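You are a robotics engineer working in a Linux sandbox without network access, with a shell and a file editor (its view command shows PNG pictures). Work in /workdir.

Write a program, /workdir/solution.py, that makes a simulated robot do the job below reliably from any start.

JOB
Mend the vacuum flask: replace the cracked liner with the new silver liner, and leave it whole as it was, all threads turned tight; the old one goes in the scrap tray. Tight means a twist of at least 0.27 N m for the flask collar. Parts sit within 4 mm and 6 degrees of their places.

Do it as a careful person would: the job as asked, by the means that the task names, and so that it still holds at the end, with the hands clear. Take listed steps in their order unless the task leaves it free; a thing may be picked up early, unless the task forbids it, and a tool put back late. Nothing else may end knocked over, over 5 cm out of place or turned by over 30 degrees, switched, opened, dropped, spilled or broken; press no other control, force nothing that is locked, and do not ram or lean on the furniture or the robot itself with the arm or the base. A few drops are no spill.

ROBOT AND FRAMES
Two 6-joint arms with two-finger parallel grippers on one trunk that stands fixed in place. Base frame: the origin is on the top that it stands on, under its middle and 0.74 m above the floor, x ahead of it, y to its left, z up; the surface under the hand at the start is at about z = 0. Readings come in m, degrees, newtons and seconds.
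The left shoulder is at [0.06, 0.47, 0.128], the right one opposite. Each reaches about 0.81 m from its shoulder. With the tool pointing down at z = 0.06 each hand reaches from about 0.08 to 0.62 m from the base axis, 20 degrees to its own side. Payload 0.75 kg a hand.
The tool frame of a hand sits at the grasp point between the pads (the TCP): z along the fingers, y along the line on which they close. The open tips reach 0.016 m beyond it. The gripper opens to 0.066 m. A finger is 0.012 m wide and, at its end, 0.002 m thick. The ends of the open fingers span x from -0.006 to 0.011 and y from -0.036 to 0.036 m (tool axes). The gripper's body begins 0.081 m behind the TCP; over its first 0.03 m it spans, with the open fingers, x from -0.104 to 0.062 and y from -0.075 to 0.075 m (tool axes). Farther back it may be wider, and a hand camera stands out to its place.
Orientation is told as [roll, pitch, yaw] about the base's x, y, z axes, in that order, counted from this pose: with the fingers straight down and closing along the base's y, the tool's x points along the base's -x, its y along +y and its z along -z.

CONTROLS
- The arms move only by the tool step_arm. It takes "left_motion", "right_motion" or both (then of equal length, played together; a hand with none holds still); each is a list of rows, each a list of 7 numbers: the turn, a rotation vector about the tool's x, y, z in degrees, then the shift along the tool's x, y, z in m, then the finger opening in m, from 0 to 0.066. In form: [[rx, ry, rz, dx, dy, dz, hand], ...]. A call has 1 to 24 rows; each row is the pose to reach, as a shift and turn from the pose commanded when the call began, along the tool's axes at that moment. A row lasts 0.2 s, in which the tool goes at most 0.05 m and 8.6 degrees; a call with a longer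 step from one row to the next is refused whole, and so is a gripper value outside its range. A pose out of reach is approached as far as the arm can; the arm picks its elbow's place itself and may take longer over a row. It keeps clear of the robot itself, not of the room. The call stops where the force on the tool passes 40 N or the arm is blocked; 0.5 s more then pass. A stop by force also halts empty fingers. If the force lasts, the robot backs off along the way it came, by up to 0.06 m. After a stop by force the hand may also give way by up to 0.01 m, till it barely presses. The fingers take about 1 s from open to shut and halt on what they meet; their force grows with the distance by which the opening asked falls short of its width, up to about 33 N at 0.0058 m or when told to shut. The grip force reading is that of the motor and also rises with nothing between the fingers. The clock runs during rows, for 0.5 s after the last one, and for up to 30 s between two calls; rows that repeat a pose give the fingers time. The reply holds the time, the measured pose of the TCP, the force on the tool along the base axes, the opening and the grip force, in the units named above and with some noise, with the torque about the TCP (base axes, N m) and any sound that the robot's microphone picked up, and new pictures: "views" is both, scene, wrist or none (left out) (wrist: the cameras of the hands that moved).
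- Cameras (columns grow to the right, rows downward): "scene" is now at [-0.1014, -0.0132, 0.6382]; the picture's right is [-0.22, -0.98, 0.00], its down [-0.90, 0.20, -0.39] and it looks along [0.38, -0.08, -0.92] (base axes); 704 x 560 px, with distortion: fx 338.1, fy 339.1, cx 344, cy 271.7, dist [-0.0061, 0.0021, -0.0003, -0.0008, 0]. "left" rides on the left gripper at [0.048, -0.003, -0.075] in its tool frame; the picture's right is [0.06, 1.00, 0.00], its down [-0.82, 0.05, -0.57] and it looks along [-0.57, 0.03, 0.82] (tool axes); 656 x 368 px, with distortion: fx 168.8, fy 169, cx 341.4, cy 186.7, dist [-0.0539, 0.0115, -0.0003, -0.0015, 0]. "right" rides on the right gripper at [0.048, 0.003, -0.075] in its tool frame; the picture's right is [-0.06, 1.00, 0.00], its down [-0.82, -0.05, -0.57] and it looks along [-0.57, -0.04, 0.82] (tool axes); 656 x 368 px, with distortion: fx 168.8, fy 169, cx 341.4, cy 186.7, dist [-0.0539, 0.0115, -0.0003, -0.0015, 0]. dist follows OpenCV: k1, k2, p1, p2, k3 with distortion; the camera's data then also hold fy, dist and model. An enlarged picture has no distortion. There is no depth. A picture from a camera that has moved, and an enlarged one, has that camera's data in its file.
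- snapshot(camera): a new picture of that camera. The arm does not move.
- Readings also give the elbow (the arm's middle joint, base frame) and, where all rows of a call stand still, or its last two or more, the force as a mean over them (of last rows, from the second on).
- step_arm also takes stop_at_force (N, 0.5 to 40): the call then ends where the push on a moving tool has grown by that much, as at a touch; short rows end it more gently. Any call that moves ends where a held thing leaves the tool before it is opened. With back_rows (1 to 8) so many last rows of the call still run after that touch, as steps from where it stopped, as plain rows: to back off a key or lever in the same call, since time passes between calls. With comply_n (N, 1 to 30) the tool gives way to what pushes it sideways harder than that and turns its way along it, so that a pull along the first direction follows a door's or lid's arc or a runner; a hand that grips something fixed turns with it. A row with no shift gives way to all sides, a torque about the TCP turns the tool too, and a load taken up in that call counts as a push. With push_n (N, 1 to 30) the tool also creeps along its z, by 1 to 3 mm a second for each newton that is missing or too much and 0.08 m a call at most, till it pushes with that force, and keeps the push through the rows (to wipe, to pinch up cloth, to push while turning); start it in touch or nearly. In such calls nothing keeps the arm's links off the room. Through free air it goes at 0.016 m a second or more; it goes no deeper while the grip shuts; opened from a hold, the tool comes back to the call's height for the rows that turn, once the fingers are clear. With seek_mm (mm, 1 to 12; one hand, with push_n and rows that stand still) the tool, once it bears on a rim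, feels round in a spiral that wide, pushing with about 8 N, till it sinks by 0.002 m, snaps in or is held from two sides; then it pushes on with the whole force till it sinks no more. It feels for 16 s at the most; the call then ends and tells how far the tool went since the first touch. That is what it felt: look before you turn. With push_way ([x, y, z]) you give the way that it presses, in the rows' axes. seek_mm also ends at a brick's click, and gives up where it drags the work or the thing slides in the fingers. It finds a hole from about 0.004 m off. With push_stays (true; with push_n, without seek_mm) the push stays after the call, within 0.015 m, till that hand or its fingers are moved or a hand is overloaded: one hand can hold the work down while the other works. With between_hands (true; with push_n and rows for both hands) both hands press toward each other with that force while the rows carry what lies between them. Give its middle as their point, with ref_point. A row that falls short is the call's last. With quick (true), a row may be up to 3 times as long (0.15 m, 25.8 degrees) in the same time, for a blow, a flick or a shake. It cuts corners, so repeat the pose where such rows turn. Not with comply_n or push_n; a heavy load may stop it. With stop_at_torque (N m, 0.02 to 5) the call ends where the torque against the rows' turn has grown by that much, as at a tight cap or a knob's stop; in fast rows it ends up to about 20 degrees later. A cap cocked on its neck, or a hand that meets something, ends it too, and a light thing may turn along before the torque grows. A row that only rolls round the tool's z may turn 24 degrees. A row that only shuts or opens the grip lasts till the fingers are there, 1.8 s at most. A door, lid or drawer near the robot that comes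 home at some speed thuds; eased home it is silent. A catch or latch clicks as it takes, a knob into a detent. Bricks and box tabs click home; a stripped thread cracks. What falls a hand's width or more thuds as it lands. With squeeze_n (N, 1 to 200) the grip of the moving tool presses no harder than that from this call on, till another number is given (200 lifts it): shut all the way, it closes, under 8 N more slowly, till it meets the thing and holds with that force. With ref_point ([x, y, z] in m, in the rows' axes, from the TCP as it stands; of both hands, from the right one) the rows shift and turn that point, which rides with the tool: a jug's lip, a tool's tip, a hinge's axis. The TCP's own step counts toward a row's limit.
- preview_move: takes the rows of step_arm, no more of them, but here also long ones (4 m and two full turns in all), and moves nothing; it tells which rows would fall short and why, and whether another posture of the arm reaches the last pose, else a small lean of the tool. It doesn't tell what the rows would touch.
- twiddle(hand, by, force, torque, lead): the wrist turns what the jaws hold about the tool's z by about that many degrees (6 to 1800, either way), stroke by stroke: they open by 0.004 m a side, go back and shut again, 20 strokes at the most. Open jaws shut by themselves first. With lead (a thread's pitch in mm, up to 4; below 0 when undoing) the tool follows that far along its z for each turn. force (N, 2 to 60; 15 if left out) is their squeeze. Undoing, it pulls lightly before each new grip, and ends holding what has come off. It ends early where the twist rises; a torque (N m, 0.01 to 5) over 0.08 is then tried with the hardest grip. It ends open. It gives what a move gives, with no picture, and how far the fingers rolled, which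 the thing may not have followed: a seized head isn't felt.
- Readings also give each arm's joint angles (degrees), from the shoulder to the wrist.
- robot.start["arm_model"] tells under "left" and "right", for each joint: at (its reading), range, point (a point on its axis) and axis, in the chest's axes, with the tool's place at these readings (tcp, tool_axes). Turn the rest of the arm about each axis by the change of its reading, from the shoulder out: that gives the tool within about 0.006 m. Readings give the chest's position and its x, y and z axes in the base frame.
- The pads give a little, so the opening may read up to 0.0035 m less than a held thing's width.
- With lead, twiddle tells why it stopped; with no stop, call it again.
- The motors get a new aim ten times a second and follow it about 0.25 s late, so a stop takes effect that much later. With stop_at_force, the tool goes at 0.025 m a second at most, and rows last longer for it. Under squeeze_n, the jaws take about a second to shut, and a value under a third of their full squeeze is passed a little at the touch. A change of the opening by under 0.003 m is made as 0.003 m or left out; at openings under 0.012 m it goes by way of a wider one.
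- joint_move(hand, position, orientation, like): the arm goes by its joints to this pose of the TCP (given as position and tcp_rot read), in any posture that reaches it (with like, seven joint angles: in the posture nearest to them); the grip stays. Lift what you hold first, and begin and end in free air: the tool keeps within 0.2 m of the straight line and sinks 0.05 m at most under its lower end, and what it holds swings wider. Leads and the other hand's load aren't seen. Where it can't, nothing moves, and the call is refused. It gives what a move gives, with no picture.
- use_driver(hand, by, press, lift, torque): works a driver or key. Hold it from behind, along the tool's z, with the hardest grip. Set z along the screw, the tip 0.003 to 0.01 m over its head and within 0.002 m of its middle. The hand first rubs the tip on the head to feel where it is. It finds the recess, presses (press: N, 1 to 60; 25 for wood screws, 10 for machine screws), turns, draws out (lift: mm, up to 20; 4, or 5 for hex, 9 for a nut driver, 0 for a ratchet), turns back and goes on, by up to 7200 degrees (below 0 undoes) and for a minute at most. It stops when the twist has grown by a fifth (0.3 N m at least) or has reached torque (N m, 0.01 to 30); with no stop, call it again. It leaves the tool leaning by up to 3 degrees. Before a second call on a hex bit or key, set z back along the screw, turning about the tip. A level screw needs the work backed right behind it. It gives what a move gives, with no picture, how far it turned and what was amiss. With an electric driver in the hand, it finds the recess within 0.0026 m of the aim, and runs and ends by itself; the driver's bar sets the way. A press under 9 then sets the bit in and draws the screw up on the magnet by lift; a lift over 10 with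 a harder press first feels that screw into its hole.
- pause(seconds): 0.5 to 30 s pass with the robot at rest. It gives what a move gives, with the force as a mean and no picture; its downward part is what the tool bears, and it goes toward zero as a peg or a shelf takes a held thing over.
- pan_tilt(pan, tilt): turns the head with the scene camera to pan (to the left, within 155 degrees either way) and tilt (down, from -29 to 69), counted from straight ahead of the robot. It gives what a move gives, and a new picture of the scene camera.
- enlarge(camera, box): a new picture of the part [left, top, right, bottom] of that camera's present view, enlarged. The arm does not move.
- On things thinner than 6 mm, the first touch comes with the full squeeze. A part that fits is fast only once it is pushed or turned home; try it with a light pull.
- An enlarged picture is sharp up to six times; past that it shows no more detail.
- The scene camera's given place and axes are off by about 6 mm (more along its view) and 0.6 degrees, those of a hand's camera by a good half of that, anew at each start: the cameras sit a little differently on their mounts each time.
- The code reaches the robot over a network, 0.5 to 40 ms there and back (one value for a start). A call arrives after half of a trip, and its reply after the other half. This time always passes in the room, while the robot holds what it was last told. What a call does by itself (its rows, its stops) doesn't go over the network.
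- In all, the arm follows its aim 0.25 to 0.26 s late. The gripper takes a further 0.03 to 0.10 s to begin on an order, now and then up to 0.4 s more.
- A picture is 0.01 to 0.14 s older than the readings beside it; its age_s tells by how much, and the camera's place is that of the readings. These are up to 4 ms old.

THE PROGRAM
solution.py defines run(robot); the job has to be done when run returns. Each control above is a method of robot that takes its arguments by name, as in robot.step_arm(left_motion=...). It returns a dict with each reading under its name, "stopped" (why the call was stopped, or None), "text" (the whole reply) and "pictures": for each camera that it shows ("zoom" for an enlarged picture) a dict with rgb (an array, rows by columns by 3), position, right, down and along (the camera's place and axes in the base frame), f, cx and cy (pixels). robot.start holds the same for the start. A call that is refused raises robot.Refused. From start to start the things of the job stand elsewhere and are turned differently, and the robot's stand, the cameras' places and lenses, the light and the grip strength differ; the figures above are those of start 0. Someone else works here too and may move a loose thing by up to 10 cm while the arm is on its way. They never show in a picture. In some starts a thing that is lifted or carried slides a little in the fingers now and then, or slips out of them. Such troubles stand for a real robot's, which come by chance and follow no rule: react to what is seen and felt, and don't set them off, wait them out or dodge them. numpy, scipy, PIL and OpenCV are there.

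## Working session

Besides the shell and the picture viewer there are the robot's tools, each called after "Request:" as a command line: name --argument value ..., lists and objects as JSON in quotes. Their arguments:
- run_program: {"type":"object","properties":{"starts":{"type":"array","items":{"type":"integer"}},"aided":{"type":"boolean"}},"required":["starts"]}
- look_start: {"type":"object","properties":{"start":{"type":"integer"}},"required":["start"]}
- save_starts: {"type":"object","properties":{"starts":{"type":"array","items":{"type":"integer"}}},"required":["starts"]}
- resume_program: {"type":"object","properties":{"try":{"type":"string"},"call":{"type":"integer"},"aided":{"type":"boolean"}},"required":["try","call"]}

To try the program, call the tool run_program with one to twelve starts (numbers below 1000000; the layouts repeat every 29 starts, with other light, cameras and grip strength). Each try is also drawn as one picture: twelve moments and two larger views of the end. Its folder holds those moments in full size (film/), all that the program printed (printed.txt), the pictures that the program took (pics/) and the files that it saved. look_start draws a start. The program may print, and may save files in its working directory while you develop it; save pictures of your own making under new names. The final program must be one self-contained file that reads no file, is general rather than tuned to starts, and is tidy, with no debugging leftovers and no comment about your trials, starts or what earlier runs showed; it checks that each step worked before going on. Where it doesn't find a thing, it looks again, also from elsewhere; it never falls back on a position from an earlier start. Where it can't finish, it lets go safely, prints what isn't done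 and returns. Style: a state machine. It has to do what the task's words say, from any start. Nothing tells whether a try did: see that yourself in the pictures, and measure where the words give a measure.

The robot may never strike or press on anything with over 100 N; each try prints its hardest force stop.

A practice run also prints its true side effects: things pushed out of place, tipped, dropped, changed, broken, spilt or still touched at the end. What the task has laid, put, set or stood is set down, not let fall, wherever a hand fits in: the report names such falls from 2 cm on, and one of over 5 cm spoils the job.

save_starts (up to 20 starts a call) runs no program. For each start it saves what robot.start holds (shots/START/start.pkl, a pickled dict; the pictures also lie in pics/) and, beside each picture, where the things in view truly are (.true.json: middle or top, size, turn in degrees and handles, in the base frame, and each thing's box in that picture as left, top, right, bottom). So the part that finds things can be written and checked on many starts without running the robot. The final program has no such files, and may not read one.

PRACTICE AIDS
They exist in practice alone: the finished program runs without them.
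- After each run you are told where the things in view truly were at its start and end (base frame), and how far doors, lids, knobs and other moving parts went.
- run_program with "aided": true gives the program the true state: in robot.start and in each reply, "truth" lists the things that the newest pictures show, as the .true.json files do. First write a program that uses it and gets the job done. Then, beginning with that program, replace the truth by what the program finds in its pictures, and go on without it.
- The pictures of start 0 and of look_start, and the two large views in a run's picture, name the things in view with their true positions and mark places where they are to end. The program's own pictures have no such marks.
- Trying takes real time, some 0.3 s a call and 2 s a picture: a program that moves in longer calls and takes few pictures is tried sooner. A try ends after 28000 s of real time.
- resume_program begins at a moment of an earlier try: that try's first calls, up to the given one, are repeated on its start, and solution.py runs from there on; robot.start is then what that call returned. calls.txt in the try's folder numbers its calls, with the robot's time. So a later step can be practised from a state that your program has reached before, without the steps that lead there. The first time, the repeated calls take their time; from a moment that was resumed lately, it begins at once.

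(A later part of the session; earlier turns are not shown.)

```bash
cd /workdir && cat src/00_head.py src/10_geometry.py src/20_vision.py
```

```text
"""Mend a vacuum flask: swap its cracked liner for the new one and build it up again.

One arm (the worker, on the side away from the scrap tray) handles the parts from above;
the other (the steadier) holds the casing by its handle.  The arms' readings are only
roughly true, so every grasp and every fit is aimed by matching the outlines of the round
parts in the pictures.  Lengths are in metres and angles in degrees.
"""
from collections import namedtuple

import cv2
import numpy as np
from scipy import ndimage
from scipy.spatial.transform import Rotation


# --------------------------------------------------------------------------------------
# Geometry
# --------------------------------------------------------------------------------------

UP = np.array([0.0, 0.0, 1.0])
FINGERS_DOWN = np.diag([-1.0, 1.0, -1.0])


def norm(v):
    return float(np.linalg.norm(v))


def unit(v):
    v = np.asarray(v, float)
    return v / np.maximum(np.linalg.norm(v, axis=-1, keepdims=True), 1e-12)


def turn(rotvec):
    """Rotation matrix of a rotation vector in degrees."""
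    return Rotation.from_rotvec(np.asarray(rotvec, float), degrees=True).as_matrix()


def rotvec_of(matrix):
    return Rotation.from_matrix(matrix).as_rotvec(degrees=True)


def wrap(angle):
    return (angle + 180.0) % 360.0 - 180.0


def bearing(v):
    return float(np.degrees(np.arctan2(v[1], v[0])))


def heading(angle):
    a = np.radians(angle)
    return np.array([np.cos(a), np.sin(a), 0.0])


def at_height(p, z):
    return np.array([p[0], p[1], z], float)


def angle_between(a, b):
    return float(np.degrees(np.arctan2(norm(np.cross(a, b)), np.dot(a, b))))


def swing(a, b):
    """The shortest rotation that takes direction a to direction b."""
    return turn(unit(np.cross(a, b)) * angle_between(a, b))


def across(v, axis):
    """The part of v that is square to the axis."""
    return v - axis * np.dot(v, axis)


def tool_axes(yaw, lean=0.0):
    """Tool axes with the fingers leaning from straight down toward the bearing yaw."""
    return turn(UP * yaw) @ turn([0, -lean, 0]) @ FINGERS_DOWN


class Pose(namedtuple("Pose", "foot axis")):
    """Place of a round part: the middle of its underside and the way its axis points."""

    def at(self, height):
        return self.foot + self.axis * height

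    def raised(self, height):
        return Pose(self.at(height), self.axis)

    @property
    def tilt(self):
        return angle_between(self.axis, UP)


# --------------------------------------------------------------------------------------
# Pictures and the outlines of round parts
# --------------------------------------------------------------------------------------

# Ranges of log(red / green) and of log(blue / green), and the least brightness.
COLOURS = {
    "red": ((0.42, 4.0), (-0.38, 0.40), 22),
    "cream": ((-0.12, 0.20), (-0.36, 0.0), 50),
    "cork": ((0.12, 0.42), (-0.65, -0.25), 28),
    "orange": ((0.42, 1.0), (-0.90, -0.36), 28),
    "tarnish": ((-0.08, 0.55), (-0.60, -0.12), 20),
}


def chroma(rgb):
    logs = np.log(rgb + 4.0)
    return np.stack([logs[..., 0] - logs[..., 1], logs[..., 2] - logs[..., 1]], -1)


class View:
    """A picture together with the camera that took it."""

    def __init__(self, picture, shift=(0.0, 0.0, 0.0)):
        self.rgb = np.asarray(picture["rgb"], np.float32)
        self.height, self.width = self.rgb.shape[:2]
        self.origin = np.asarray(picture["position"], float) + shift
        u, _, vt = np.linalg.svd(np.array([picture[k] for k in ("right", "down", "along")], float))
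        self.axes = u @ vt
        self.f = np.array([picture["f"], picture.get("fy", picture["f"])], float)
        self.centre = np.array([picture["cx"], picture["cy"]], float)
        self.dist = np.asarray(picture.get("dist", np.zeros(5)), float)
        self.cast = np.zeros(2)
        self.grain = 1.3
        self.hidden = np.zeros((self.height, self.width), np.float32)
        self._made = {}

    def depth(self, points):
        return (np.asarray(points) - self.origin) @ self.axes[2]

    def project(self, points):
        c = (np.asarray(points) - self.origin) @ self.axes.T
        z = np.maximum(c[..., 2], 1e-3)
        x, y = c[..., 0] / z, c[..., 1] / z
        k1, k2, p1, p2, k3 = self.dist
        r2 = np.minimum(x * x + y * y, 9.0)
        radial = 1 + r2 * (k1 + r2 * (k2 + r2 * k3))
        xd = x * radial + 2 * p1 * x * y + p2 * (r2 + 2 * x * x)
        yd = y * radial + p1 * (r2 + 2 * y * y) + 2 * p2 * x * y
        return np.stack([xd, yd], -1) * self.f + self.centre

    def rays(self, pixels):
        pixels = np.asarray(pixels, float)
        flat = ((pixels - self.centre) / self.f).reshape(-1, 1, 2)
        flat = cv2.undistortPoints(flat, np.eye(3), self.dist).reshape(pixels.shape)
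        return unit(np.concatenate([flat, np.ones(flat.shape[:-1] + (1,))], -1) @ self.axes)

    def on_level(self, pixels, z):
        """Where the pixels' rays meet the level plane at height z."""
        rays = self.rays(pixels)
        return self.origin + rays * ((z - self.origin[2]) / np.minimum(rays[..., 2:], -1e-3))

    def shows(self, pixels, margin=0.0):
        u, v = pixels[..., 0], pixels[..., 1]
        inside = (u >= margin) & (v >= margin) & (u <= self.width - 1 - margin) & (v <= self.height - 1 - margin)
        return inside & (sample(self.hidden, pixels) < 0.5)

    def hide(self, points):
        """Leave out the part of the picture that a convex body with these corners covers."""
        pixels = np.clip(self.project(points), -5000, 5000).astype(np.int32)
        cv2.fillConvexPoly(self.hidden, cv2.convexHull(pixels), 1.0)

    def _once(self, key, make):
        if key not in self._made:
            self._made[key] = make()
        return self._made[key]

    def blurred(self, sigma):
        sigma = round(float(sigma), 1)
        return self._once(sigma, lambda: cv2.GaussianBlur(self.rgb, (0, 0), sigma))

    def sample(self, pixels, sigma=1.0):
        return sample(self.blurred(sigma), pixels)

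    def colour_map(self, colour):
        return self._once(("colour", colour), lambda: self.likeness(self.blurred(1.0), colour).astype(np.float32))

    def edge_map(self, sigma):
        """Thin edges as (cos, sin) of twice their direction, spread sigma pixels wide; faint ones count too."""
        def thin_edges():
            rgb = self.blurred(self.grain)
            layers = np.dstack([np.log(rgb.mean(-1) + 10), 0.8 * chroma(rgb + 6)])
            down, right = np.gradient(layers, axis=(0, 1))
            doubled = np.sum((right + 1j * down) ** 2, -1)
            slope = np.sqrt(np.abs(doubled)).astype(np.float32)
            way = np.dstack([np.cos(np.angle(doubled) / 2), np.sin(np.angle(doubled) / 2)])
            here = np.dstack(np.meshgrid(np.arange(self.width), np.arange(self.height)))
            crest = (slope >= sample(slope, here + way)) & (slope > sample(slope, here - way)) & (self.hidden == 0)
            doubled *= crest / (slope ** 2 + (2.5 * np.median(slope) + 0.002) ** 2)
            return np.dstack([doubled.real, doubled.imag]).astype(np.float32)

        return self._once(("edges", sigma), lambda: 2.5 * sigma * cv2.GaussianBlur(
            self._once("edges", thin_edges), (0, 0), sigma))

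    def likeness(self, rgb, colour):
        """How well colours match a named one, from 0 to 1; the black gripper matches none."""
        if colour is None:
            return np.ones(rgb.shape[:-1])
        reds, blues, least = COLOURS[colour]
        c = chroma(rgb) - self.cast
        miss = np.hypot(c[..., 0] - np.clip(c[..., 0], *reds), c[..., 1] - np.clip(c[..., 1], *blues))
        return np.clip((rgb.max(-1) / least - 0.7) / 0.5, 0, 1) * np.exp(-(miss / 0.08) ** 2)


def sample(image, pixels):
    """Bilinear look-up of an array of pixel positions of any shape."""
    flat = np.asarray(pixels, np.float32).reshape(-1, 2)
    padded = np.resize(flat, (len(flat) // 1024 + 1, 1024, 2))
    values = cv2.remap(image, padded, None, cv2.INTER_LINEAR, borderMode=cv2.BORDER_REPLICATE)
    return values.reshape((-1,) + image.shape[2:])[:len(flat)].reshape(np.shape(pixels)[:-1] + image.shape[2:])


class Shape:
    """A solid of revolution.

    Each piece is (colour, section), the section being a polygon of (radius, height) corners
    that runs anticlockwise.  A corner with a third number is an edge seen in pictures; the
    number is its weight where both of its faces show.  The sides of walls follow from the view.
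    """
    CELL = 0.0004

    def __init__(self, *pieces):
        self.pieces = pieces
        corners = np.array([c[:2] for _, section in pieces for c in section])
        self.radius, self.top = corners.max(0)
        self.bottom = corners[:, 1].min()
        grid = np.zeros((int((self.top - self.bottom) / self.CELL) + 5, int(self.radius / self.CELL) + 5), np.uint8)
        for _, section in pieces:
            polygon = (np.array([c[:2] for c in section]) - [0, self.bottom]) / self.CELL + [0, 2]
            cv2.fillPoly(grid, [np.round(polygon * 16).astype(np.int32)], 1, shift=4)
        self.solid = cv2.erode(grid, np.ones((3, 3), np.uint8)) > 0

    def raised(self, height):
        return Shape(*[(colour, [(c[0], c[1] + height, *c[2:]) for c in section]) for colour, section in self.pieces])

    def __add__(self, other):
        return Shape(*self.pieces, *other.pieces)

    def hides(self, points, eye):
        """Whether the solid lies between the points and the eye (all in its own frame)."""
        way = unit(eye - points)
        steps = np.concatenate([np.arange(0.001, 0.02, 0.0007), np.arange(0.02, 0.3, 0.0015)])
        trail = points[:, None] + way[:, None] * steps[:, None]
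        col = np.round(np.hypot(trail[..., 0], trail[..., 1]) / self.CELL).astype(int)
        row = np.round((trail[..., 2] - self.bottom) / self.CELL).astype(int) + 2
        rows, cols = self.solid.shape
        return self.solid[np.clip(row, 0, rows - 1), np.minimum(col, cols - 1)].any(1)

    def outline(self, eye, spacing):
        """Visible edge points with their tangents, outward ways, weights and colours."""
        found = []
        for colour, section in self.pieces:
            for i, corner in enumerate(section):
                before, here, after = (np.array(section[(i + k) % len(section)][:2]) for k in (-1, 0, 1))
                if len(corner) > 2:
                    found.append((*self._rim(before, here, after, eye, spacing, corner[2]), colour))
                if after[1] - here[1] > 0.002 and min(here[0], after[0]) > 0:
                    found.append((*self._sides(here, after, eye, spacing), colour))
        points, tangents, outward, weights = (np.concatenate([f[k] for f in found]) for k in range(4))
        colours = np.concatenate([[f[4]] * len(f[0]) for f in found])
        weights *= np.linalg.norm(np.cross(tangents, unit(eye - points)), axis=-1)
        keep = weights > 0
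        keep[keep] = ~self.hides(points[keep] + outward[keep] * 0.0004, eye)
        return points[keep], tangents[keep], outward[keep], weights[keep], colours[keep]

    @staticmethod
    def _rim(before, here, after, eye, spacing, crease):
        a = np.linspace(0, 2 * np.pi, max(16, int(2 * np.pi * here[0] / spacing)), endpoint=False)
        radial = np.stack([np.cos(a), np.sin(a), 0 * a], -1)
        points = radial * here[0] + UP * here[1]
        normals = [radial * d[1] - UP * d[0] for d in (unit(here - before), unit(after - here))]
        facing = [np.sum(n * (eye - points), -1) > 0 for n in normals]
        weights = np.where(facing[0] & facing[1], crease, 1.0) * (facing[0] | facing[1])
        return points, np.cross(UP, radial), unit(normals[0] + normals[1]), weights

    @staticmethod
    def _sides(low, high, eye, spacing):
        slope = unit(high - low)
        cosine = (low[0] + (eye[2] - low[1]) * slope[0] / slope[1]) / max(np.hypot(eye[0], eye[1]), 1e-6)
        count = max(1, int(norm(high - low) / spacing)) if abs(cosine) < 0.98 else 0
        a = np.arctan2(eye[1], eye[0]) + np.repeat([-1, 1], count) * np.arccos(np.clip(cosine, -1, 1))
        radial = np.stack([np.cos(a), np.sin(a), 0 * a], -1)
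        along = low + (high - low) * (np.tile(np.arange(count), 2)[:, None] + 0.5) / max(count, 1)
        return (radial * along[:, :1] + UP * along[:, 1:], radial * slope[0] + UP * slope[1],
                radial * slope[1] - UP * slope[0], np.ones(len(a)))


Outline = namedtuple("Outline", "points pixels normals weights colours")
Fit = namedtuple("Fit", "pose support score")
BLURS = (14.0, 10.0, 7.0, 5.0, 3.5, 2.4, 1.6)


def outline_in(view, shape, pose, blockers=(), spacing=0.002, whole=False):
    """A shape's outline in a view, less what other shapes hide and, unless whole, what is out of sight."""
    frame = swing(UP, pose.axis)
    points, tangents, outward, weights, colours = shape.outline((view.origin - pose.foot) @ frame, spacing)
    points, tangents, outward = points @ frame.T + pose.foot, tangents @ frame.T, outward @ frame.T
    pixels = view.project(points)
    along = unit(view.project(points + tangents * 1e-4) - pixels)
    normals = along[:, ::-1] * [1, -1]
    normals *= np.where(np.sum(normals * (view.project(points + outward * 1e-4) - pixels), -1) < 0, -1, 1)[:, None]
    keep = (whole | view.shows(pixels, 4)) & (view.depth(points) > 0.02)
    for other, place in blockers:
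        frame = swing(UP, place.axis)
        keep &= ~other.hides((points - outward * 0.001 - place.foot) @ frame, (view.origin - place.foot) @ frame)
    return Outline(points[keep], pixels[keep], normals[keep], weights[keep], colours[keep])


def edge_strength(view, inner, outer, colours):
    """How much a step from the inner to the outer colour looks like a part's edge."""
    step = np.log(inner + 10.0) - np.log(outer + 10.0)
    grey = step.mean(-1)
    contrast = np.sqrt(grey ** 2 + 2.0 * np.sum((step - grey[..., None]) ** 2, -1))
    strength = contrast / (contrast + 0.2)
    for colour in set(colours):
        rows = colours == colour
        strength[rows] *= view.likeness(inner[rows], colour)
    return strength


def agreement(view, line, pixels, sigma):
    """How well an outline, moved to these pixels (one set or many), lies on edges of its own colour."""
    nx, ny = line.normals.T
    along = np.sum(sample(view.edge_map(sigma), pixels) * np.stack([nx * nx - ny * ny, 2 * nx * ny], -1), -1)
    along = np.clip(along, -0.3, 1.0) * view.shows(pixels)
    for colour in set(line.colours) - {None}:
        rows = line.colours == colour
        along[..., rows] *= sample(view.colour_map(colour), pixels[..., rows, :] - line.normals[rows] * (sigma + 2))
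    return along @ line.weights / line.weights.sum()


def outline_slopes(view, line, pivot, frame):
    """Pixels that each outline point moves outward per metre along the frame's axes and per radian about its x, y."""
    moves = [np.broadcast_to(d, line.points.shape) for d in frame.T]
    moves += [np.cross(d, line.points - pivot) for d in frame.T[:2]]
    return np.stack([np.sum((view.project(line.points + m * 1e-4) - line.pixels) * line.normals, -1) / 1e-4
                     for m in moves], -1)


def moved(pose, pivot, frame, change):
    rotation = turn(np.degrees(frame[:, :2] @ change[3:]))
    return Pose(pivot + rotation @ (pose.foot - pivot) + frame @ change[:3], rotation @ pose.axis)


def peaks_of(scores, count):
    """Flat indices of the highest local maxima of an array."""
    tops = np.flatnonzero(scores == ndimage.maximum_filter(scores, 3, mode="nearest"))
    return tops[np.argsort(-scores.flat[tops])[:count]]


def likely_poses(view, shape, guess, reach, rise, blockers):
    """The best matches among shifts of the guess, and the blur in pixels at which they were judged."""
    line = outline_in(view, shape, guess, blockers, spacing=shape.radius / 7)
    if len(line.points) < 8:
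        return [], 0
    middle = line.points.mean(0)
    depth = view.depth(middle)
    sigma = min(BLURS, key=lambda blur: abs(np.log(blur * depth / view.f[0] / max(reach / 20, 0.0008))))
    step = 1.3 * sigma * depth / view.f[0]
    sideways, deep = (np.arange(-np.round(span / size), np.round(span / size) + 1) * size
                      for span, size in ((reach, step), (rise, 0.7 * step * depth / shape.radius)))
    shifts = np.stack(np.meshgrid(sideways, sideways, deep), -1)
    shifts = shifts @ swing(UP, unit(view.origin - middle)).T
    scores = np.array([agreement(view, line, view.project(line.points + row[..., None, :]), sigma) for row in shifts])
    return [Pose(guess.foot + shifts.reshape(-1, 3)[i], guess.axis) for i in peaks_of(scores, 10)], sigma


def home_in(view, shape, pose, guess, leeway, sigma, blockers):
    """Improve a pose by random trials against ever sharper edges; gives it with its score."""
    frame, dice, score = swing(UP, guess.axis), np.random.default_rng(0), 0.0
    for blur in [b for b in BLURS if b <= sigma * 1.5]:
        line = outline_in(view, shape, pose, blockers, spacing=shape.radius / 10)
        if len(line.points) < 12:
            return 0.0, pose
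        pivot = line.points.mean(0)
        slopes = outline_slopes(view, line, pivot, frame) / blur
        root = np.linalg.cholesky(np.linalg.inv(slopes.T @ slopes / len(slopes) + np.diag(4 / leeway ** 2)))
        strayed, change = straying(pose, guess, pivot, frame), np.zeros(5)
        for size in (1.0, 0.7, 0.4):
            trials = change + size * np.vstack([np.zeros(5), dice.normal(size=(90, 5))]) @ root.T
            points = (line.points + (trials[:, :3] @ frame.T)[:, None]
                      + np.cross((trials[:, 3:] @ frame.T[:2])[:, None], line.points - pivot))
            scores = (agreement(view, line, view.project(points), blur)
                      - 0.01 * np.sum(((strayed + trials) / leeway) ** 2, -1))
            change, score = trials[np.argmax(scores)], scores.max()
        pose = moved(pose, pivot, frame, change)
    return score, pose


def straying(pose, guess, pivot, frame):
    height = np.dot(pivot - pose.foot, pose.axis)
    return np.concatenate([(pose.at(height) - guess.at(height)) @ frame, np.cross(guess.axis, pose.axis) @ frame[:, :2]])


def find_edges(view, line, span, blur):
    """For each outline point, the offset along its normal to the best edge, and its strength."""
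    offsets = np.arange(-np.ceil(span) - 1, np.ceil(span) + 1.25, 0.5)
    along = line.normals[:, ::-1] * [1, -1]

    def strip(shift):
        pixels = line.pixels[:, None] + line.normals[:, None] * (offsets + shift)[:, None]
        return sum(view.sample(pixels + along[:, None] * s * blur, blur * 0.7) for s in (-1.5, 0, 1.5)) / 3

    slope = np.linalg.norm(strip(-0.75) - strip(0.75), axis=-1)
    peaks = (slope[:, 1:-1] >= slope[:, :-2]) & (slope[:, 1:-1] > slope[:, 2:])
    strength = edge_strength(view, strip(-2.2 * blur), strip(2.2 * blur), line.colours)[:, 1:-1]
    strength *= peaks * slope[:, 1:-1] / np.maximum(ndimage.maximum_filter1d(slope, int(8 * blur) | 1)[:, 1:-1], 1e-6)
    best = np.argmax(strength * np.exp(-0.5 * (offsets[1:-1] / span) ** 2), 1)
    rows = np.arange(len(best))
    left, mid, right = (slope[rows, best + k] for k in range(3))
    nudge = np.clip(0.5 * (left - right) / np.minimum(left - 2 * mid + right, -1e-6), -0.5, 0.5)
    return offsets[best + 1] + 0.5 * nudge, strength[rows, best]


def fit_shape(view, shape, guess, reach=0.01, lean=3.0, rise=0.01, blockers=()):
    """Fit a shape's pose to a picture.

    The guess may be off by reach sideways, by about lean degrees in tilt and by about rise
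    along its axis.  support tells which share of the outline found an edge.
    """
    leeway = np.array([reach, reach, rise, np.radians(lean), np.radians(lean)])
    starts, sigma = likely_poses(view, shape, guess, np.hypot(reach, rise), 1.5 * rise, blockers)
    frame = swing(UP, guess.axis)

    def best_of(poses, blur):
        return max((home_in(view, shape, start, guess, leeway, blur, blockers) for start in poses),
                   key=lambda found: found[0], default=(0.0, guess))

    score, pose = best_of(starts, sigma)
    tilts = [np.radians(lean) * heading(a)[:2] for a in range(0, 360, 60)] + [np.zeros(2)]
    score, pose = best_of([moved(pose, pose.at(shape.top), frame, np.r_[0, 0, 0, t]) for t in tilts], min(sigma, 3.5))
    for window in (0.0015, 0.001, 0.0007, 0.0007):
        line = outline_in(view, shape, pose, blockers, spacing=min(0.002, shape.radius / 14))
        if score <= 0 or len(line.points) < 12:
            return Fit(guess, 0.0, 0.0)
        pivot = line.points.mean(0)
        scale = view.f[0] / view.depth(pivot)
        span = max(window * scale, 1.5)
        offsets, strength = find_edges(view, line, span, max(1.0, 0.00022 * scale))
        slopes = outline_slopes(view, line, pivot, frame)
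        prior, change = np.diag(1 / leeway ** 2), np.zeros(5)
        for limit in (1.5, 1.0, 0.7, 0.5):
            near = np.maximum(1 - ((offsets - slopes @ change) / max(limit * span, 1.5)) ** 2, 0) ** 2
            weights = line.weights * strength * near / max(0.0006 * scale, 1.0) ** 2
            change = np.linalg.solve(slopes.T @ (slopes * weights[:, None]) + prior,
                                     slopes.T @ (weights * offsets) - prior @ straying(pose, guess, pivot, frame))
        pose = moved(pose, pivot, frame, change)
    return Fit(pose, float(np.sum(line.weights * (strength > 0.25) * (near > 0.2)) / line.weights.sum()), float(score))
```

```bash
cd /workdir && cat src/25_fingers.py src/30_parts.py src/40_linkage.py src/45_room.py src/50_survey.py
```

```text
def climb(score, start, steps, count, rounds):
    """Maximise score over ever finer grids; the first has count steps to each side of start."""
    best, steps = np.array(start, float), np.array(steps, float)
    for level in range(rounds):
        marks = [np.arange(-n, n + 1) for n in (count if level == 0 else np.minimum(count, 2))]
        trials = best + np.stack(np.meshgrid(*marks), -1).reshape(-1, len(best)) * steps
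        values = np.concatenate([score(part, level) for part in np.array_split(trials, len(trials) // 3000 + 1)])
        best, steps = trials[np.argmax(values)], steps / 2
    return best, float(values.max())


# Outline of a fingertip as the hand camera sees it: tool axes, y counted from the pad's face.
FINGERTIP = np.array([[11.7, 4.6, 4.0], [8.4, 1.4, 16.0], [8.4, 0.0, 16.0], [-1.5, 0.0, 16.0], [-3.4, 0.0, 4.0]]) / 1000


def hide_fingers(view, position, axes, gap):
    section = np.array([[10.5, -1.0, 17.5], [-3.5, -1.0, 17.5], [10.5, 3.5, 17.5], [25.0, 18.0, -35.0],
                        [20.0, -1.0, -35.0], [-12.0, -1.0, -35.0], [-12.0, 18.0, -35.0]]) / 1000
    for side in (1, -1):
        view.hide((section + [0, gap / 2, 0]) * [1, side, 1] @ axes.T + position)


def find_camera_offset(view, position, axes, gap):
    """Where the hand camera sits off its stated place (tool axes), and how clearly the fingertips show it."""
    corners = np.array([(FINGERTIP + [0, gap / 2, 0]) * [1, side, 1] for side in (1, -1)]) @ axes.T + position
    shares = np.linspace(0.15, 0.85, 7)[:, None]
    starts, ends = corners[:, :-1, None], corners[:, 1:, None]
    points = (starts + (ends - starts) * shares).reshape(-1, 3)
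    along = unit(view.project(ends) - view.project(starts))
    outward = along[..., ::-1] * [-1, 1] * np.array([1, -1])[:, None, None, None]
    outward = np.repeat(outward.reshape(-1, 2), len(shares), 0)

    def score(offsets, level):
        width = max(5.0 / 2 ** level, 1.2)
        pixels = view.project(points - (offsets @ axes.T)[:, None])
        inner, outer = (view.sample(pixels + outward * width * s, width * 0.7)[..., 1] for s in (-1, 1))
        return np.mean(np.clip((outer - inner) / (outer + inner + 10), -0.1, 0.2), -1)

    return climb(score, np.zeros(3), [0.001, 0.001, 0.002], (9, 8, 6), 5)




# --------------------------------------------------------------------------------------
# The flask's parts
# --------------------------------------------------------------------------------------

def in_mm(colour, *corners):
    return colour, [(c[0] / 1000, c[1] / 1000, *c[2:]) for c in corners]


def liner_shape(colour, ledge):
    return Shape(in_mm(colour, (0, 0), (22, 0, 0.2), (29.1, 3.6, 0.2), (32, 14, 0), (32, 117, 0), (30.2, 130, 0),
                       (24.6, 142, ledge), (18, 142), (18, 176, 0.5), (14.3, 176, 0.5), (14.3, 146), (0, 146)))


CASING = Shape(in_mm("cream", (0, 0), (41, 0, 0.3), (41, 6, 0.2), (0, 6)),
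               in_mm("red", (0, 6), (40.1, 6), (40.1, 123, 0.3), (36.6, 123), (36.6, 135, 0.3), (35, 135, 0.3),
                     (35, 12), (0, 12)))
COLLAR_SHAPE = Shape(in_mm("cream", (38, 0), (41.7, 0, 0.3), (41.7, 14, 0.3), (30, 47.3, 0.3), (24.3, 47.3),
                           (24.3, 67, 0.3), (19.2, 67, 0.3), (19.2, 44), (26.5, 44), (38, 12)))
CUP_SHAPE = Shape(in_mm("red", (25.5, 0), (28.8, 0, 0.3), (28.8, 46.4, 0.3), (0, 47), (0, 44), (25.5, 44)))
CORK_SHAPE = Shape(in_mm("cork", (0, 0), (12, 0, 0.3), (13.5, 16), (17.5, 16, 0.3), (17.5, 35, 0.3), (0, 36)))
SEAL_SHAPE = Shape(in_mm("orange", (19, 0, 0.3), (26, 0, 0.3), (26, 12, 0.3), (19, 12, 0.3)))

# seat: height of the part's underside in the flask; grip: height of the grasp point over its
# underside; width: the fingers' gap on it; close: the gap asked for; clear: lift that frees it.
Part = namedtuple("Part", "name shape seat grip width close clear")
OLD_LINER = Part("cracked liner", liner_shape("tarnish", 0.3), 0.012, 0.166, 0.0355, 0.0, 0.135)
NEW_LINER = Part("new liner", liner_shape(None, 1.0), 0.012, 0.166, 0.0355, 0.0, 0.135)
SEAL = Part("seal", SEAL_SHAPE, 0.154, 0.0185, 0.049, 0.048, 0.046)
COLLAR = Part("collar", COLLAR_SHAPE, 0.123, 0.068, 0.0485, 0.0, 0.077)
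CORK = Part("cork", CORK_SHAPE, 0.172, 0.038, 0.033, 0.0, 0.030)
CUP = Part("cup", CUP_SHAPE, 0.170, 0.039, 0.057, 0.0, 0.050)


# --------------------------------------------------------------------------------------
# The arms' linkage and what it can run into
# --------------------------------------------------------------------------------------

SHOULDER = np.array([0.06, 0.47, 0.128])
UPPER_ARM, FOREARM, HAND = 0.306, 0.300, 0.200
ELBOW_SET = 11.22
OPEN = 0.066
TIP = 0.016

# A posture is (waist, lift, bend, roll, pitch, spin); these limits lie a little inside the real ones.
LOWEST = np.array([-170.0, -88.0, 16.0, -170.0, -100.0, -170.0])
HIGHEST = np.array([170.0, 78.0, 162.0, 170.0, 122.0, 170.0])


def about(axis, angles):
    """Rotation matrices about coordinate axis 1 (y) or 2 (z)."""
    i, j = (axis + 1) % 3, (axis + 2) % 3
    a = np.radians(angles)
    matrices = np.zeros(np.shape(a) + (3, 3))
    matrices[..., axis, axis] = 1
    matrices[..., i, i] = matrices[..., j, j] = np.cos(a)
    matrices[..., j, i], matrices[..., i, j] = np.sin(a), -np.sin(a)
    return matrices


class Linkage:
    """Forward and inverse kinematics of one arm."""

    def __init__(self, side):
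        self.mirror = -1.0 if side == "left" else 1.0
        self.shoulder = SHOULDER * [1, -self.mirror, 1]

    def posture_of(self, readings):
        m = self.mirror
        return np.delete(readings, 2) * [m, 1, 1, m, 1, m] + [0, ELBOW_SET, -ELBOW_SET, 0, 0, 0]

    def chain(self, postures):
        """Elbow, wrist, grasp point and tool axes of one posture or of many."""
        waist, lift, bend, roll, pitch, spin = np.moveaxis(postures, -1, 0)
        forearm = about(2, waist) @ about(1, lift + bend)
        elbow = self.shoulder + UPPER_ARM * (about(2, waist) @ about(1, lift))[..., 2]
        wrist = elbow + FOREARM * forearm[..., 2]
        axes = forearm @ about(2, roll) @ about(1, pitch) @ about(2, spin)
        return elbow, wrist, wrist + HAND * axes[..., 2], axes

    def solve(self, position, axes, near=None, slack=0.0):
        """The posture nearest to near that gives this tool pose, or None."""
        near = np.array([0.0, 0.0, 90.0, 0.0, 45.0, 0.0]) if near is None else near
        way = position - HAND * axes[:, 2] - self.shoulder
        cosine = (way @ way - UPPER_ARM ** 2 - FOREARM ** 2) / (2 * UPPER_ARM * FOREARM)
        if abs(cosine) > 1:
            return None
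        bend = np.arccos(cosine)
        lift = (np.arctan2(np.hypot(way[0], way[1]), way[2])
                - np.arctan2(FOREARM * np.sin(bend), UPPER_ARM + FOREARM * cosine))
        arm = [bearing(way), np.degrees(lift), np.degrees(bend)]
        m = (about(2, arm[0]) @ about(1, arm[1] + arm[2])).T @ axes
        found = []
        for sign in (1, -1):
            pitch = sign * angle_between(m[:, 2], UP)
            roll = bearing(sign * m[:, 2]) if abs(pitch) > 0.5 else near[3]
            posture = np.array([*arm, roll, pitch, bearing(((about(2, roll) @ about(1, pitch)).T @ m)[:, 0])])
            if np.all(posture >= LOWEST - slack) and np.all(posture <= HIGHEST + slack):
                found.append(posture)
        return min(found, key=lambda posture: norm((posture - near) * [1, 1, 1, 1, 1, 0.5]), default=None)

    def balls(self, postures, gap=OPEN, load=None):
        """Centres and radii of balls that fill the arm and what it holds (given in tool axes)."""
        postures = np.atleast_2d(postures)
        elbow, wrist, position, axes = self.chain(postures)
        finger = FINGER + [0, gap / 2, 0, 0]
        hand = np.concatenate([GRIPPER, finger, finger * [1, -1, 1, 1]] + ([] if load is None else [load]))
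        bar = UPPER_ARM * (about(2, postures[:, 0]) @ about(1, postures[:, 1] - ELBOW_SET))[..., 2]
        links = [self.shoulder + bar * share for share in (0.5, 0.65, 0.8, 0.96)]
        links += [elbow + (wrist - elbow) * share for share in np.linspace(0, 1, 7)]
        centres = np.concatenate([np.stack(links, 1), position[:, None] + hand[:, :3] @ axes.transpose(0, 2, 1)], 1)
        return centres, np.concatenate([LINK_RADII, hand[:, 3]])


LINK_RADII = np.array([16, 16, 16, 28, 38, 30, 24, 24, 32, 36, 36]) / 1000
# Balls as rows of x, y, z (tool axes) and radius; a finger's y counts from the face of its pad.
GRIPPER = np.array([(0, 0, -165, 38), (0, 0, -125, 38), (-45, 0, -115, 26), (-82, 0, -104, 24), (48, 0, -88, 22),
                    *[(x, y, -100, 21) for x in (-14, 14) for y in (-56, -28, 0, 28, 56)]]) / 1000
FINGER = np.array([(3, 2, 11, 5), (3, 4, -3, 8), (3, 7, -22, 12), (3, 10, -44, 16), (3, 12, -68, 20)]) / 1000


class Solid(namedtuple("Solid", "middle axes half radius")):
    """An obstacle: a box with these half sizes whose upright edges are rounded out by radius."""

    @classmethod
    def box(cls, foot, yaw, length, width, height):
        return cls(foot + UP * height / 2, turn(UP * yaw), np.array([length, width, height]) / 2, 0.0)

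    @classmethod
    def post(cls, pose, radius, height):
        return cls(pose.at(height / 2), swing(UP, pose.axis), np.array([0, 0, height / 2]), radius)

    def distance(self, points):
        d = np.abs((points - self.middle) @ self.axes) - self.half
        flat = (np.hypot(np.maximum(d[..., 0], 0), np.maximum(d[..., 1], 0))
                + np.minimum(np.maximum(d[..., 0], d[..., 1]), 0) - self.radius)
        return np.hypot(np.maximum(flat, 0), np.maximum(d[..., 2], 0)) + np.minimum(np.maximum(flat, d[..., 2]), 0)


# A rectangle on the bench: its middle and the bearing of its length.
Patch = namedtuple("Patch", "middle yaw")

BENCH_SIZE = np.array([1.2, 0.7])
TRAY_SIZE, TRAY_FLOOR, TRAY_RIM = np.array([0.230, 0.140]), 0.004, 0.040
HOLDER_SIZES = ((0.045, 0.040), (0.068, 0.004))
LEAFLET_WIDTH, LEAFLET_HEIGHT, LEAFLET_SLANT = 0.42, 0.265, 0.125
HANDLE_REACH, HANDLE_RADIUS = 0.084, 0.007
FLOOR = Solid.box(-UP, 0, 9, 9, 1)
ROBOT_BODY = [Solid.post(Pose(np.zeros(3), unit([-0.2, 0, 0.56])), 0.028, 0.6), Solid.post(Pose(np.zeros(3), UP), 0.05, 0.02),
              *[solid for side in (1, -1) for solid in (
                  Solid.post(Pose(SHOULDER * [1, side, 0], UP), 0.105, 0.02),
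                  Solid.post(Pose(SHOULDER * [1, side, 0], UP), 0.06, 0.15),
                  Solid.box(SHOULDER * [1, side, 0] - [0.13, 0, 0], 0, 0.14, 0.11, 0.07))]]


def flask_solids(pose, handle, top):
    return [Solid.post(pose, 0.042, 0.15), Solid.post(pose, 0.030, top),
            Solid.box(pose.at(0.028) + heading(handle) * 0.065, handle, 0.054, 0.016, 0.09)]


def balls_of(shape, pose):
    """Balls that roughly fill a round part."""
    radius = min(shape.radius, shape.top / 2)
    heights = np.linspace(0.8 * radius, shape.top - 0.8 * radius, int(np.ceil(shape.top / radius)))
    return np.array([[*pose.at(height), shape.radius] for height in heights])


class Room:
    """What is known to be where."""

    def __init__(self):
        self.bench = self.tray = self.holder = self.leaflet = self.flask = self.handle = None
        self.walls = []
        self.inside = [OLD_LINER, SEAL, COLLAR, CORK, CUP]
        self.loose = {}

    def flask_top(self):
        return max([CASING.top] + [part.seat + part.shape.top for part in self.inside])

    def solids(self, without=()):
        """Every obstacle but the floor and the arms; without names loose parts, "flask" or "tray"."""
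        found = ROBOT_BODY + self.walls
        found += [Solid.post(pose, part.shape.radius, part.shape.top)
                  for part, pose in self.loose.items() if part not in without]
        if self.flask and "flask" not in without:
            found += flask_solids(self.flask, self.handle, self.flask_top())
        if self.tray and "tray" not in without:
            found.append(Solid.box(*self.tray, *TRAY_SIZE, TRAY_RIM))
        if self.holder is not None:
            found += [Solid.post(Pose(self.holder, UP), *size) for size in HOLDER_SIZES]
        if self.leaflet:
            foot, yaw = self.leaflet
            back = heading(yaw + 90)
            slope = np.array([LEAFLET_SLANT, LEAFLET_HEIGHT])
            axes = turn(UP * yaw) @ turn([bearing(slope) - 90, 0, 0])
            found += [Solid(foot + axes[:, 2] * norm(slope) / 2 + axes[:, 1] * 0.01, axes,
                            np.array([LEAFLET_WIDTH, 0.02, norm(slope)]) / 2, 0.0),
                      Solid.box(foot + back * (LEAFLET_SLANT + 0.02), yaw, LEAFLET_WIDTH, 0.1, 0.15)]
        return found

    def distance(self, points, without=()):
        return np.min([solid.distance(points) for solid in self.solids(without)], 0)

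    def from_bench_edge(self, points):
        inward = BENCH_SIZE / 2 - np.abs((points - self.bench.middle) @ turn(UP * self.bench.yaw))[..., :2]
        return inward.min(-1)


# --------------------------------------------------------------------------------------
# Finding things in the scene camera's picture
# --------------------------------------------------------------------------------------

BENCH_CHROMA = np.array([-0.19, -0.19])


def lattice(*axes):
    return np.stack(np.meshgrid(*axes, indexing="ij"), -1).reshape(-1, len(axes))


def rectangle(size, spacing):
    """Points along the sides of a level rectangle, with their outward ways."""
    points, outward = [], []
    for k, way in enumerate(heading(a) for a in (0, 90, 180, 270)):
        depth, length = size[k % 2], size[1 - k % 2]
        for along in np.linspace(-0.42, 0.42, max(int(length / spacing), 3)) * length:
            points.append(way * depth / 2 + np.cross(UP, way) * along)
            outward.append(way)
    return np.array(points), np.array(outward)


def placed(points, places):
    """Points of a thing's own frame at each of the places (x, y, yaw)."""
    return points @ about(2, places[:, 2]).transpose(0, 2, 1) + (places * [1, 1, 0])[:, None]


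def solid_corners(solid):
    ring = np.array([heading(a) for a in range(0, 360, 30)]) * solid.radius
    return (lattice(*[(-1, 1)] * 3)[:, None] * solid.half + ring).reshape(-1, 3) @ solid.axes.T + solid.middle


class Survey:
    """Reads one picture of the scene camera; the robot's own body and arms are left out of it."""

    def __init__(self, view, arms):
        self.view = view
        for solid in ROBOT_BODY:
            view.hide(solid_corners(solid))
        for arm in arms:
            centres, radii = arm.link.balls(arm.posture, arm.gap, arm.load)
            for centre, radius in zip(centres[0], radii):
                if view.depth(centre) > 0.1:
                    view.hide(centre + unit(lattice(*[(-1, -0.4, 0.4, 1)] * 3)) * (radius + 0.012))
        self.tints = chroma(view.blurred(1.0))
        near = view.project(lattice(np.linspace(0.0, 0.26, 20), np.linspace(-0.36, 0.36, 50), [0.0]))
        tints = sample(self.tints, near[view.shows(near)])
        tints = tints[np.linalg.norm(tints - BENCH_CHROMA, axis=-1) < 0.17]
        self.bench_tint = np.median(tints, 0) if len(tints) else BENCH_CHROMA
        view.cast = self.bench_tint - BENCH_CHROMA
        self.bench = self.tinted((0, 0), 0.075)

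    def tinted(self, offset, width):
        """How near each pixel's tint is to the bench's plus an offset."""
        return np.exp(-(np.linalg.norm(self.tints - self.bench_tint - offset, axis=-1) / width) ** 4).astype(np.float32)

    def contrast(self, image, inner, outer):
        """For each row of point pairs, how much stronger an image is at the inner than at the outer points."""
        inner, outer = self.view.project(inner), self.view.project(outer)
        seen = self.view.shows(inner) & self.view.shows(outer)
        return np.sum((sample(image, inner) - sample(image, outer)) * seen, -1) / (0.5 * seen.sum(-1) + 0.5 * seen.shape[-1])

    def find_bench(self):
        points, outward = rectangle(BENCH_SIZE, 0.03)

        def score(places, level):
            gap = max(0.025 / 2 ** level, 0.008)
            return self.contrast(self.bench, placed(points - outward * gap, places), placed(points + outward * gap, places))

        place, quality = climb(score, np.zeros(3), [0.02, 0.02, 3], (18, 10, 4), 4)
        return Patch(at_height(place, 0), place[2]) if quality > 0.2 else None

    def find_walls(self, bench):
        """A wall stands along each side of the bench beyond which the wall's paint shows."""
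        paint = (self.tints[..., 0] < self.bench_tint[0] + 0.03).astype(np.float32)
        points, outward = rectangle(BENCH_SIZE + 0.12, 0.02)
        walls = []
        for side in range(4):
            way = heading(bench.yaw + 90 * side)
            row = points[outward @ heading(90 * side) > 0.5] @ turn(UP * bench.yaw).T + bench.middle
            pixels = self.view.project(row)
            seen = self.view.shows(pixels) & (sample(self.view.blurred(1.0), pixels).min(-1) < 120)
            foot = bench.middle + way * (BENCH_SIZE[side % 2] / 2 + 0.02)
            beyond_robot = np.dot(foot, way) > 0.25 and np.max(np.array([SHOULDER, SHOULDER * [1, -1, 1]]) @ way) < foot @ way
            if beyond_robot and (seen.sum() < 4 or sample(paint, pixels[seen]).mean() > 0.6):
                walls.append(Solid.box(foot + way * 0.5 - UP, bench.yaw + 90 * side, 1.0, 4.0, 3.0))
        return walls

    def on_bench(self, room, score, steps, turns, floor):
        """The place on the bench with the best score, if that passes floor."""
        def kept_on(places, level):
            return score(places, level) * (room.from_bench_edge(places * [1, 1, 0]) > 0)

        reach = np.abs(turn(UP * room.bench.yaw)[:2, :2]) @ BENCH_SIZE / 2
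        place, quality = climb(kept_on, room.bench.middle * [1, 1, 0], steps, (*(reach / steps[:2]).astype(int), turns), 5)
        return Patch(at_height(place, 0), place[2]) if quality > floor else None

    def find_leaflet(self, room):
        """The leaflet, by the middle of its lower edge."""
        paper = self.tinted((0.2, 0.12), 0.16) * (self.view.blurred(1.0).mean(-1) > 70)
        paper = cv2.morphologyEx(paper.astype(np.float32), cv2.MORPH_CLOSE, np.ones((9, 9), np.uint8))
        rise = np.array([0, LEAFLET_SLANT, LEAFLET_HEIGHT])
        points, outward = (p @ np.array([[1, 0, 0], unit(rise), [0, 0, 0]]) for p in rectangle((LEAFLET_WIDTH, norm(rise)), 0.035))

        def score(places, level):
            gap = max(0.03 / 2 ** level, 0.006)
            return self.contrast(paper, *(placed(points + rise / 2 + outward * gap * s, places) for s in (-1, 1)))

        return self.on_bench(room, score, np.array([0.03, 0.03, 12]), 15, 0.35)

    def find_tray(self, room):
        grey = self.tinted((0.17, 0.21), 0.14)
        points, outward = rectangle(TRAY_SIZE, 0.022)

        def score(places, level):
            gap = max(0.018 / 2 ** level, 0.005)
            rim, ways = placed(points, places), placed(outward, places * [0, 0, 1])
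            rim[..., 2] = TRAY_RIM * (np.sum((self.view.origin - rim) * ways, -1) < 0)
            return self.contrast(grey, rim - ways * gap, rim + ways * gap)

        return self.on_bench(room, score, np.array([0.02, 0.02, 12]), 7, 0.5)

    def find_holder(self, room):
        brown = self.tinted((0.42, -0.15), 0.2)
        ring = np.array([heading(a) for a in range(0, 360, 20)])

        def score(places, level):
            return self.contrast(brown, placed(ring * 0.032 + UP * 0.025, places), placed(ring * 0.085, places))

        found = self.on_bench(room, score, np.array([0.012, 0.012, 0]), 0, 0.5)
        return found and found.middle

    def scan(self, room, shape, attitudes, without, count=5):
        """The likeliest poses, best first, of a round thing resting on the bench in one of these attitudes."""
        tile, step, blur = (0.1, 0.004, 1.6) if len(attitudes) < 3 else (0.1, 0.007, 2.4)
        shifts = lattice(*[np.arange(-tile / 2, tile / 2, step)] * 2, [0.0])
        tiles = lattice(*[np.arange(-0.65, 0.7, tile)] * 2, [0.0]) + room.bench.middle
        found = []
        for middle in tiles[room.from_bench_edge(tiles) > -tile / 2]:
            free = shifts[(room.from_bench_edge(middle + shifts) > 0)
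                          & (room.distance(middle + shifts + UP * 0.02, without) > 0.5 * shape.radius)]
            for attitude in attitudes if len(free) else ():
                line = outline_in(self.view, shape, Pose(middle + attitude.foot, attitude.axis), spacing=shape.radius / 5,
                                  whole=True)
                points = line.points + free[:, None]
                core = self.view.project(middle + free[:, None] + attitude.at(np.linspace(0.2, 1, 6)[:, None] * shape.top))
                scores = (agreement(self.view, line, self.view.project(points), blur)
                          * np.minimum(1.3 - sample(self.bench, core).mean(-1), 1))
                found.append((scores.max(), Pose(middle + free[np.argmax(scores)] + attitude.foot, attitude.axis)))
        poses = []
        for score, pose in sorted(found, key=lambda entry: -entry[0]):
            if score > 0.1 and len(poses) < count and all(
                    norm(pose.at(shape.top / 2) - other.at(shape.top / 2)) > 0.04 or pose.axis @ other.axis < 0.5
                    for other in poses):
                poses.append(pose)
        return poses

    def is_bare(self, spots, radius):
        """Whether bare bench shows all round each of these spots."""
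        disc = lattice(*[np.linspace(-radius, radius, 9)] * 2, [0.0])
        pixels = self.view.project(spots[:, None] + disc[np.linalg.norm(disc, axis=1) <= radius * 1.01])
        return np.mean((sample(self.bench, pixels) > 0.3) & self.view.shows(pixels), -1) > 0.93


STANDING = [Pose(np.zeros(3), UP)]


def upside_down(shape):
    return [Pose(UP * shape.top, -UP)]


def lying(shape):
    return [Pose(UP * shape.radius - heading(a) * shape.top / 2, heading(a)) for a in range(0, 360, 15)]


def handle_scores(view, pose, blockers):
    """For each bearing in steps of 2 degrees, how clearly the view shows the flask's handle there."""
    bearings = np.arange(0, 360, 2.0)
    bar = np.array([(0.052, 0.111), (0.062, 0.111), (0.072, 0.109), (0.081, 0.101), (0.084, 0.09), (0.084, 0.075),
                    (0.084, 0.06), (0.081, 0.045), (0.07, 0.036), (0.058, 0.035)])
    points = np.array([heading(b) for b in bearings])[:, None] * bar[:, :1] + pose.at(bar[:, 1:])
    aside = unit(np.cross(np.gradient(points, axis=1), view.origin - points))
    cream = view.colour_map("cream")
    middle, left, right = (view.project(points + aside * HANDLE_RADIUS * s) for s in (0, -1.8, 1.8))
    ridge = (sample(cream, middle) + sum(sample(cream, view.project(points + aside * HANDLE_RADIUS * s)) for s in (-0.5, 0.5))) / 3
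    seen = view.shows(middle)
    for shape, place in blockers:
        frame = swing(UP, place.axis)
        seen &= ~shape.hides((points.reshape(-1, 3) - place.foot) @ frame, (view.origin - place.foot) @ frame).reshape(seen.shape)
    return np.mean((ridge - (sample(cream, left) + sample(cream, right)) / 2 - 0.2 * (1 - ridge)) * seen, -1)
```

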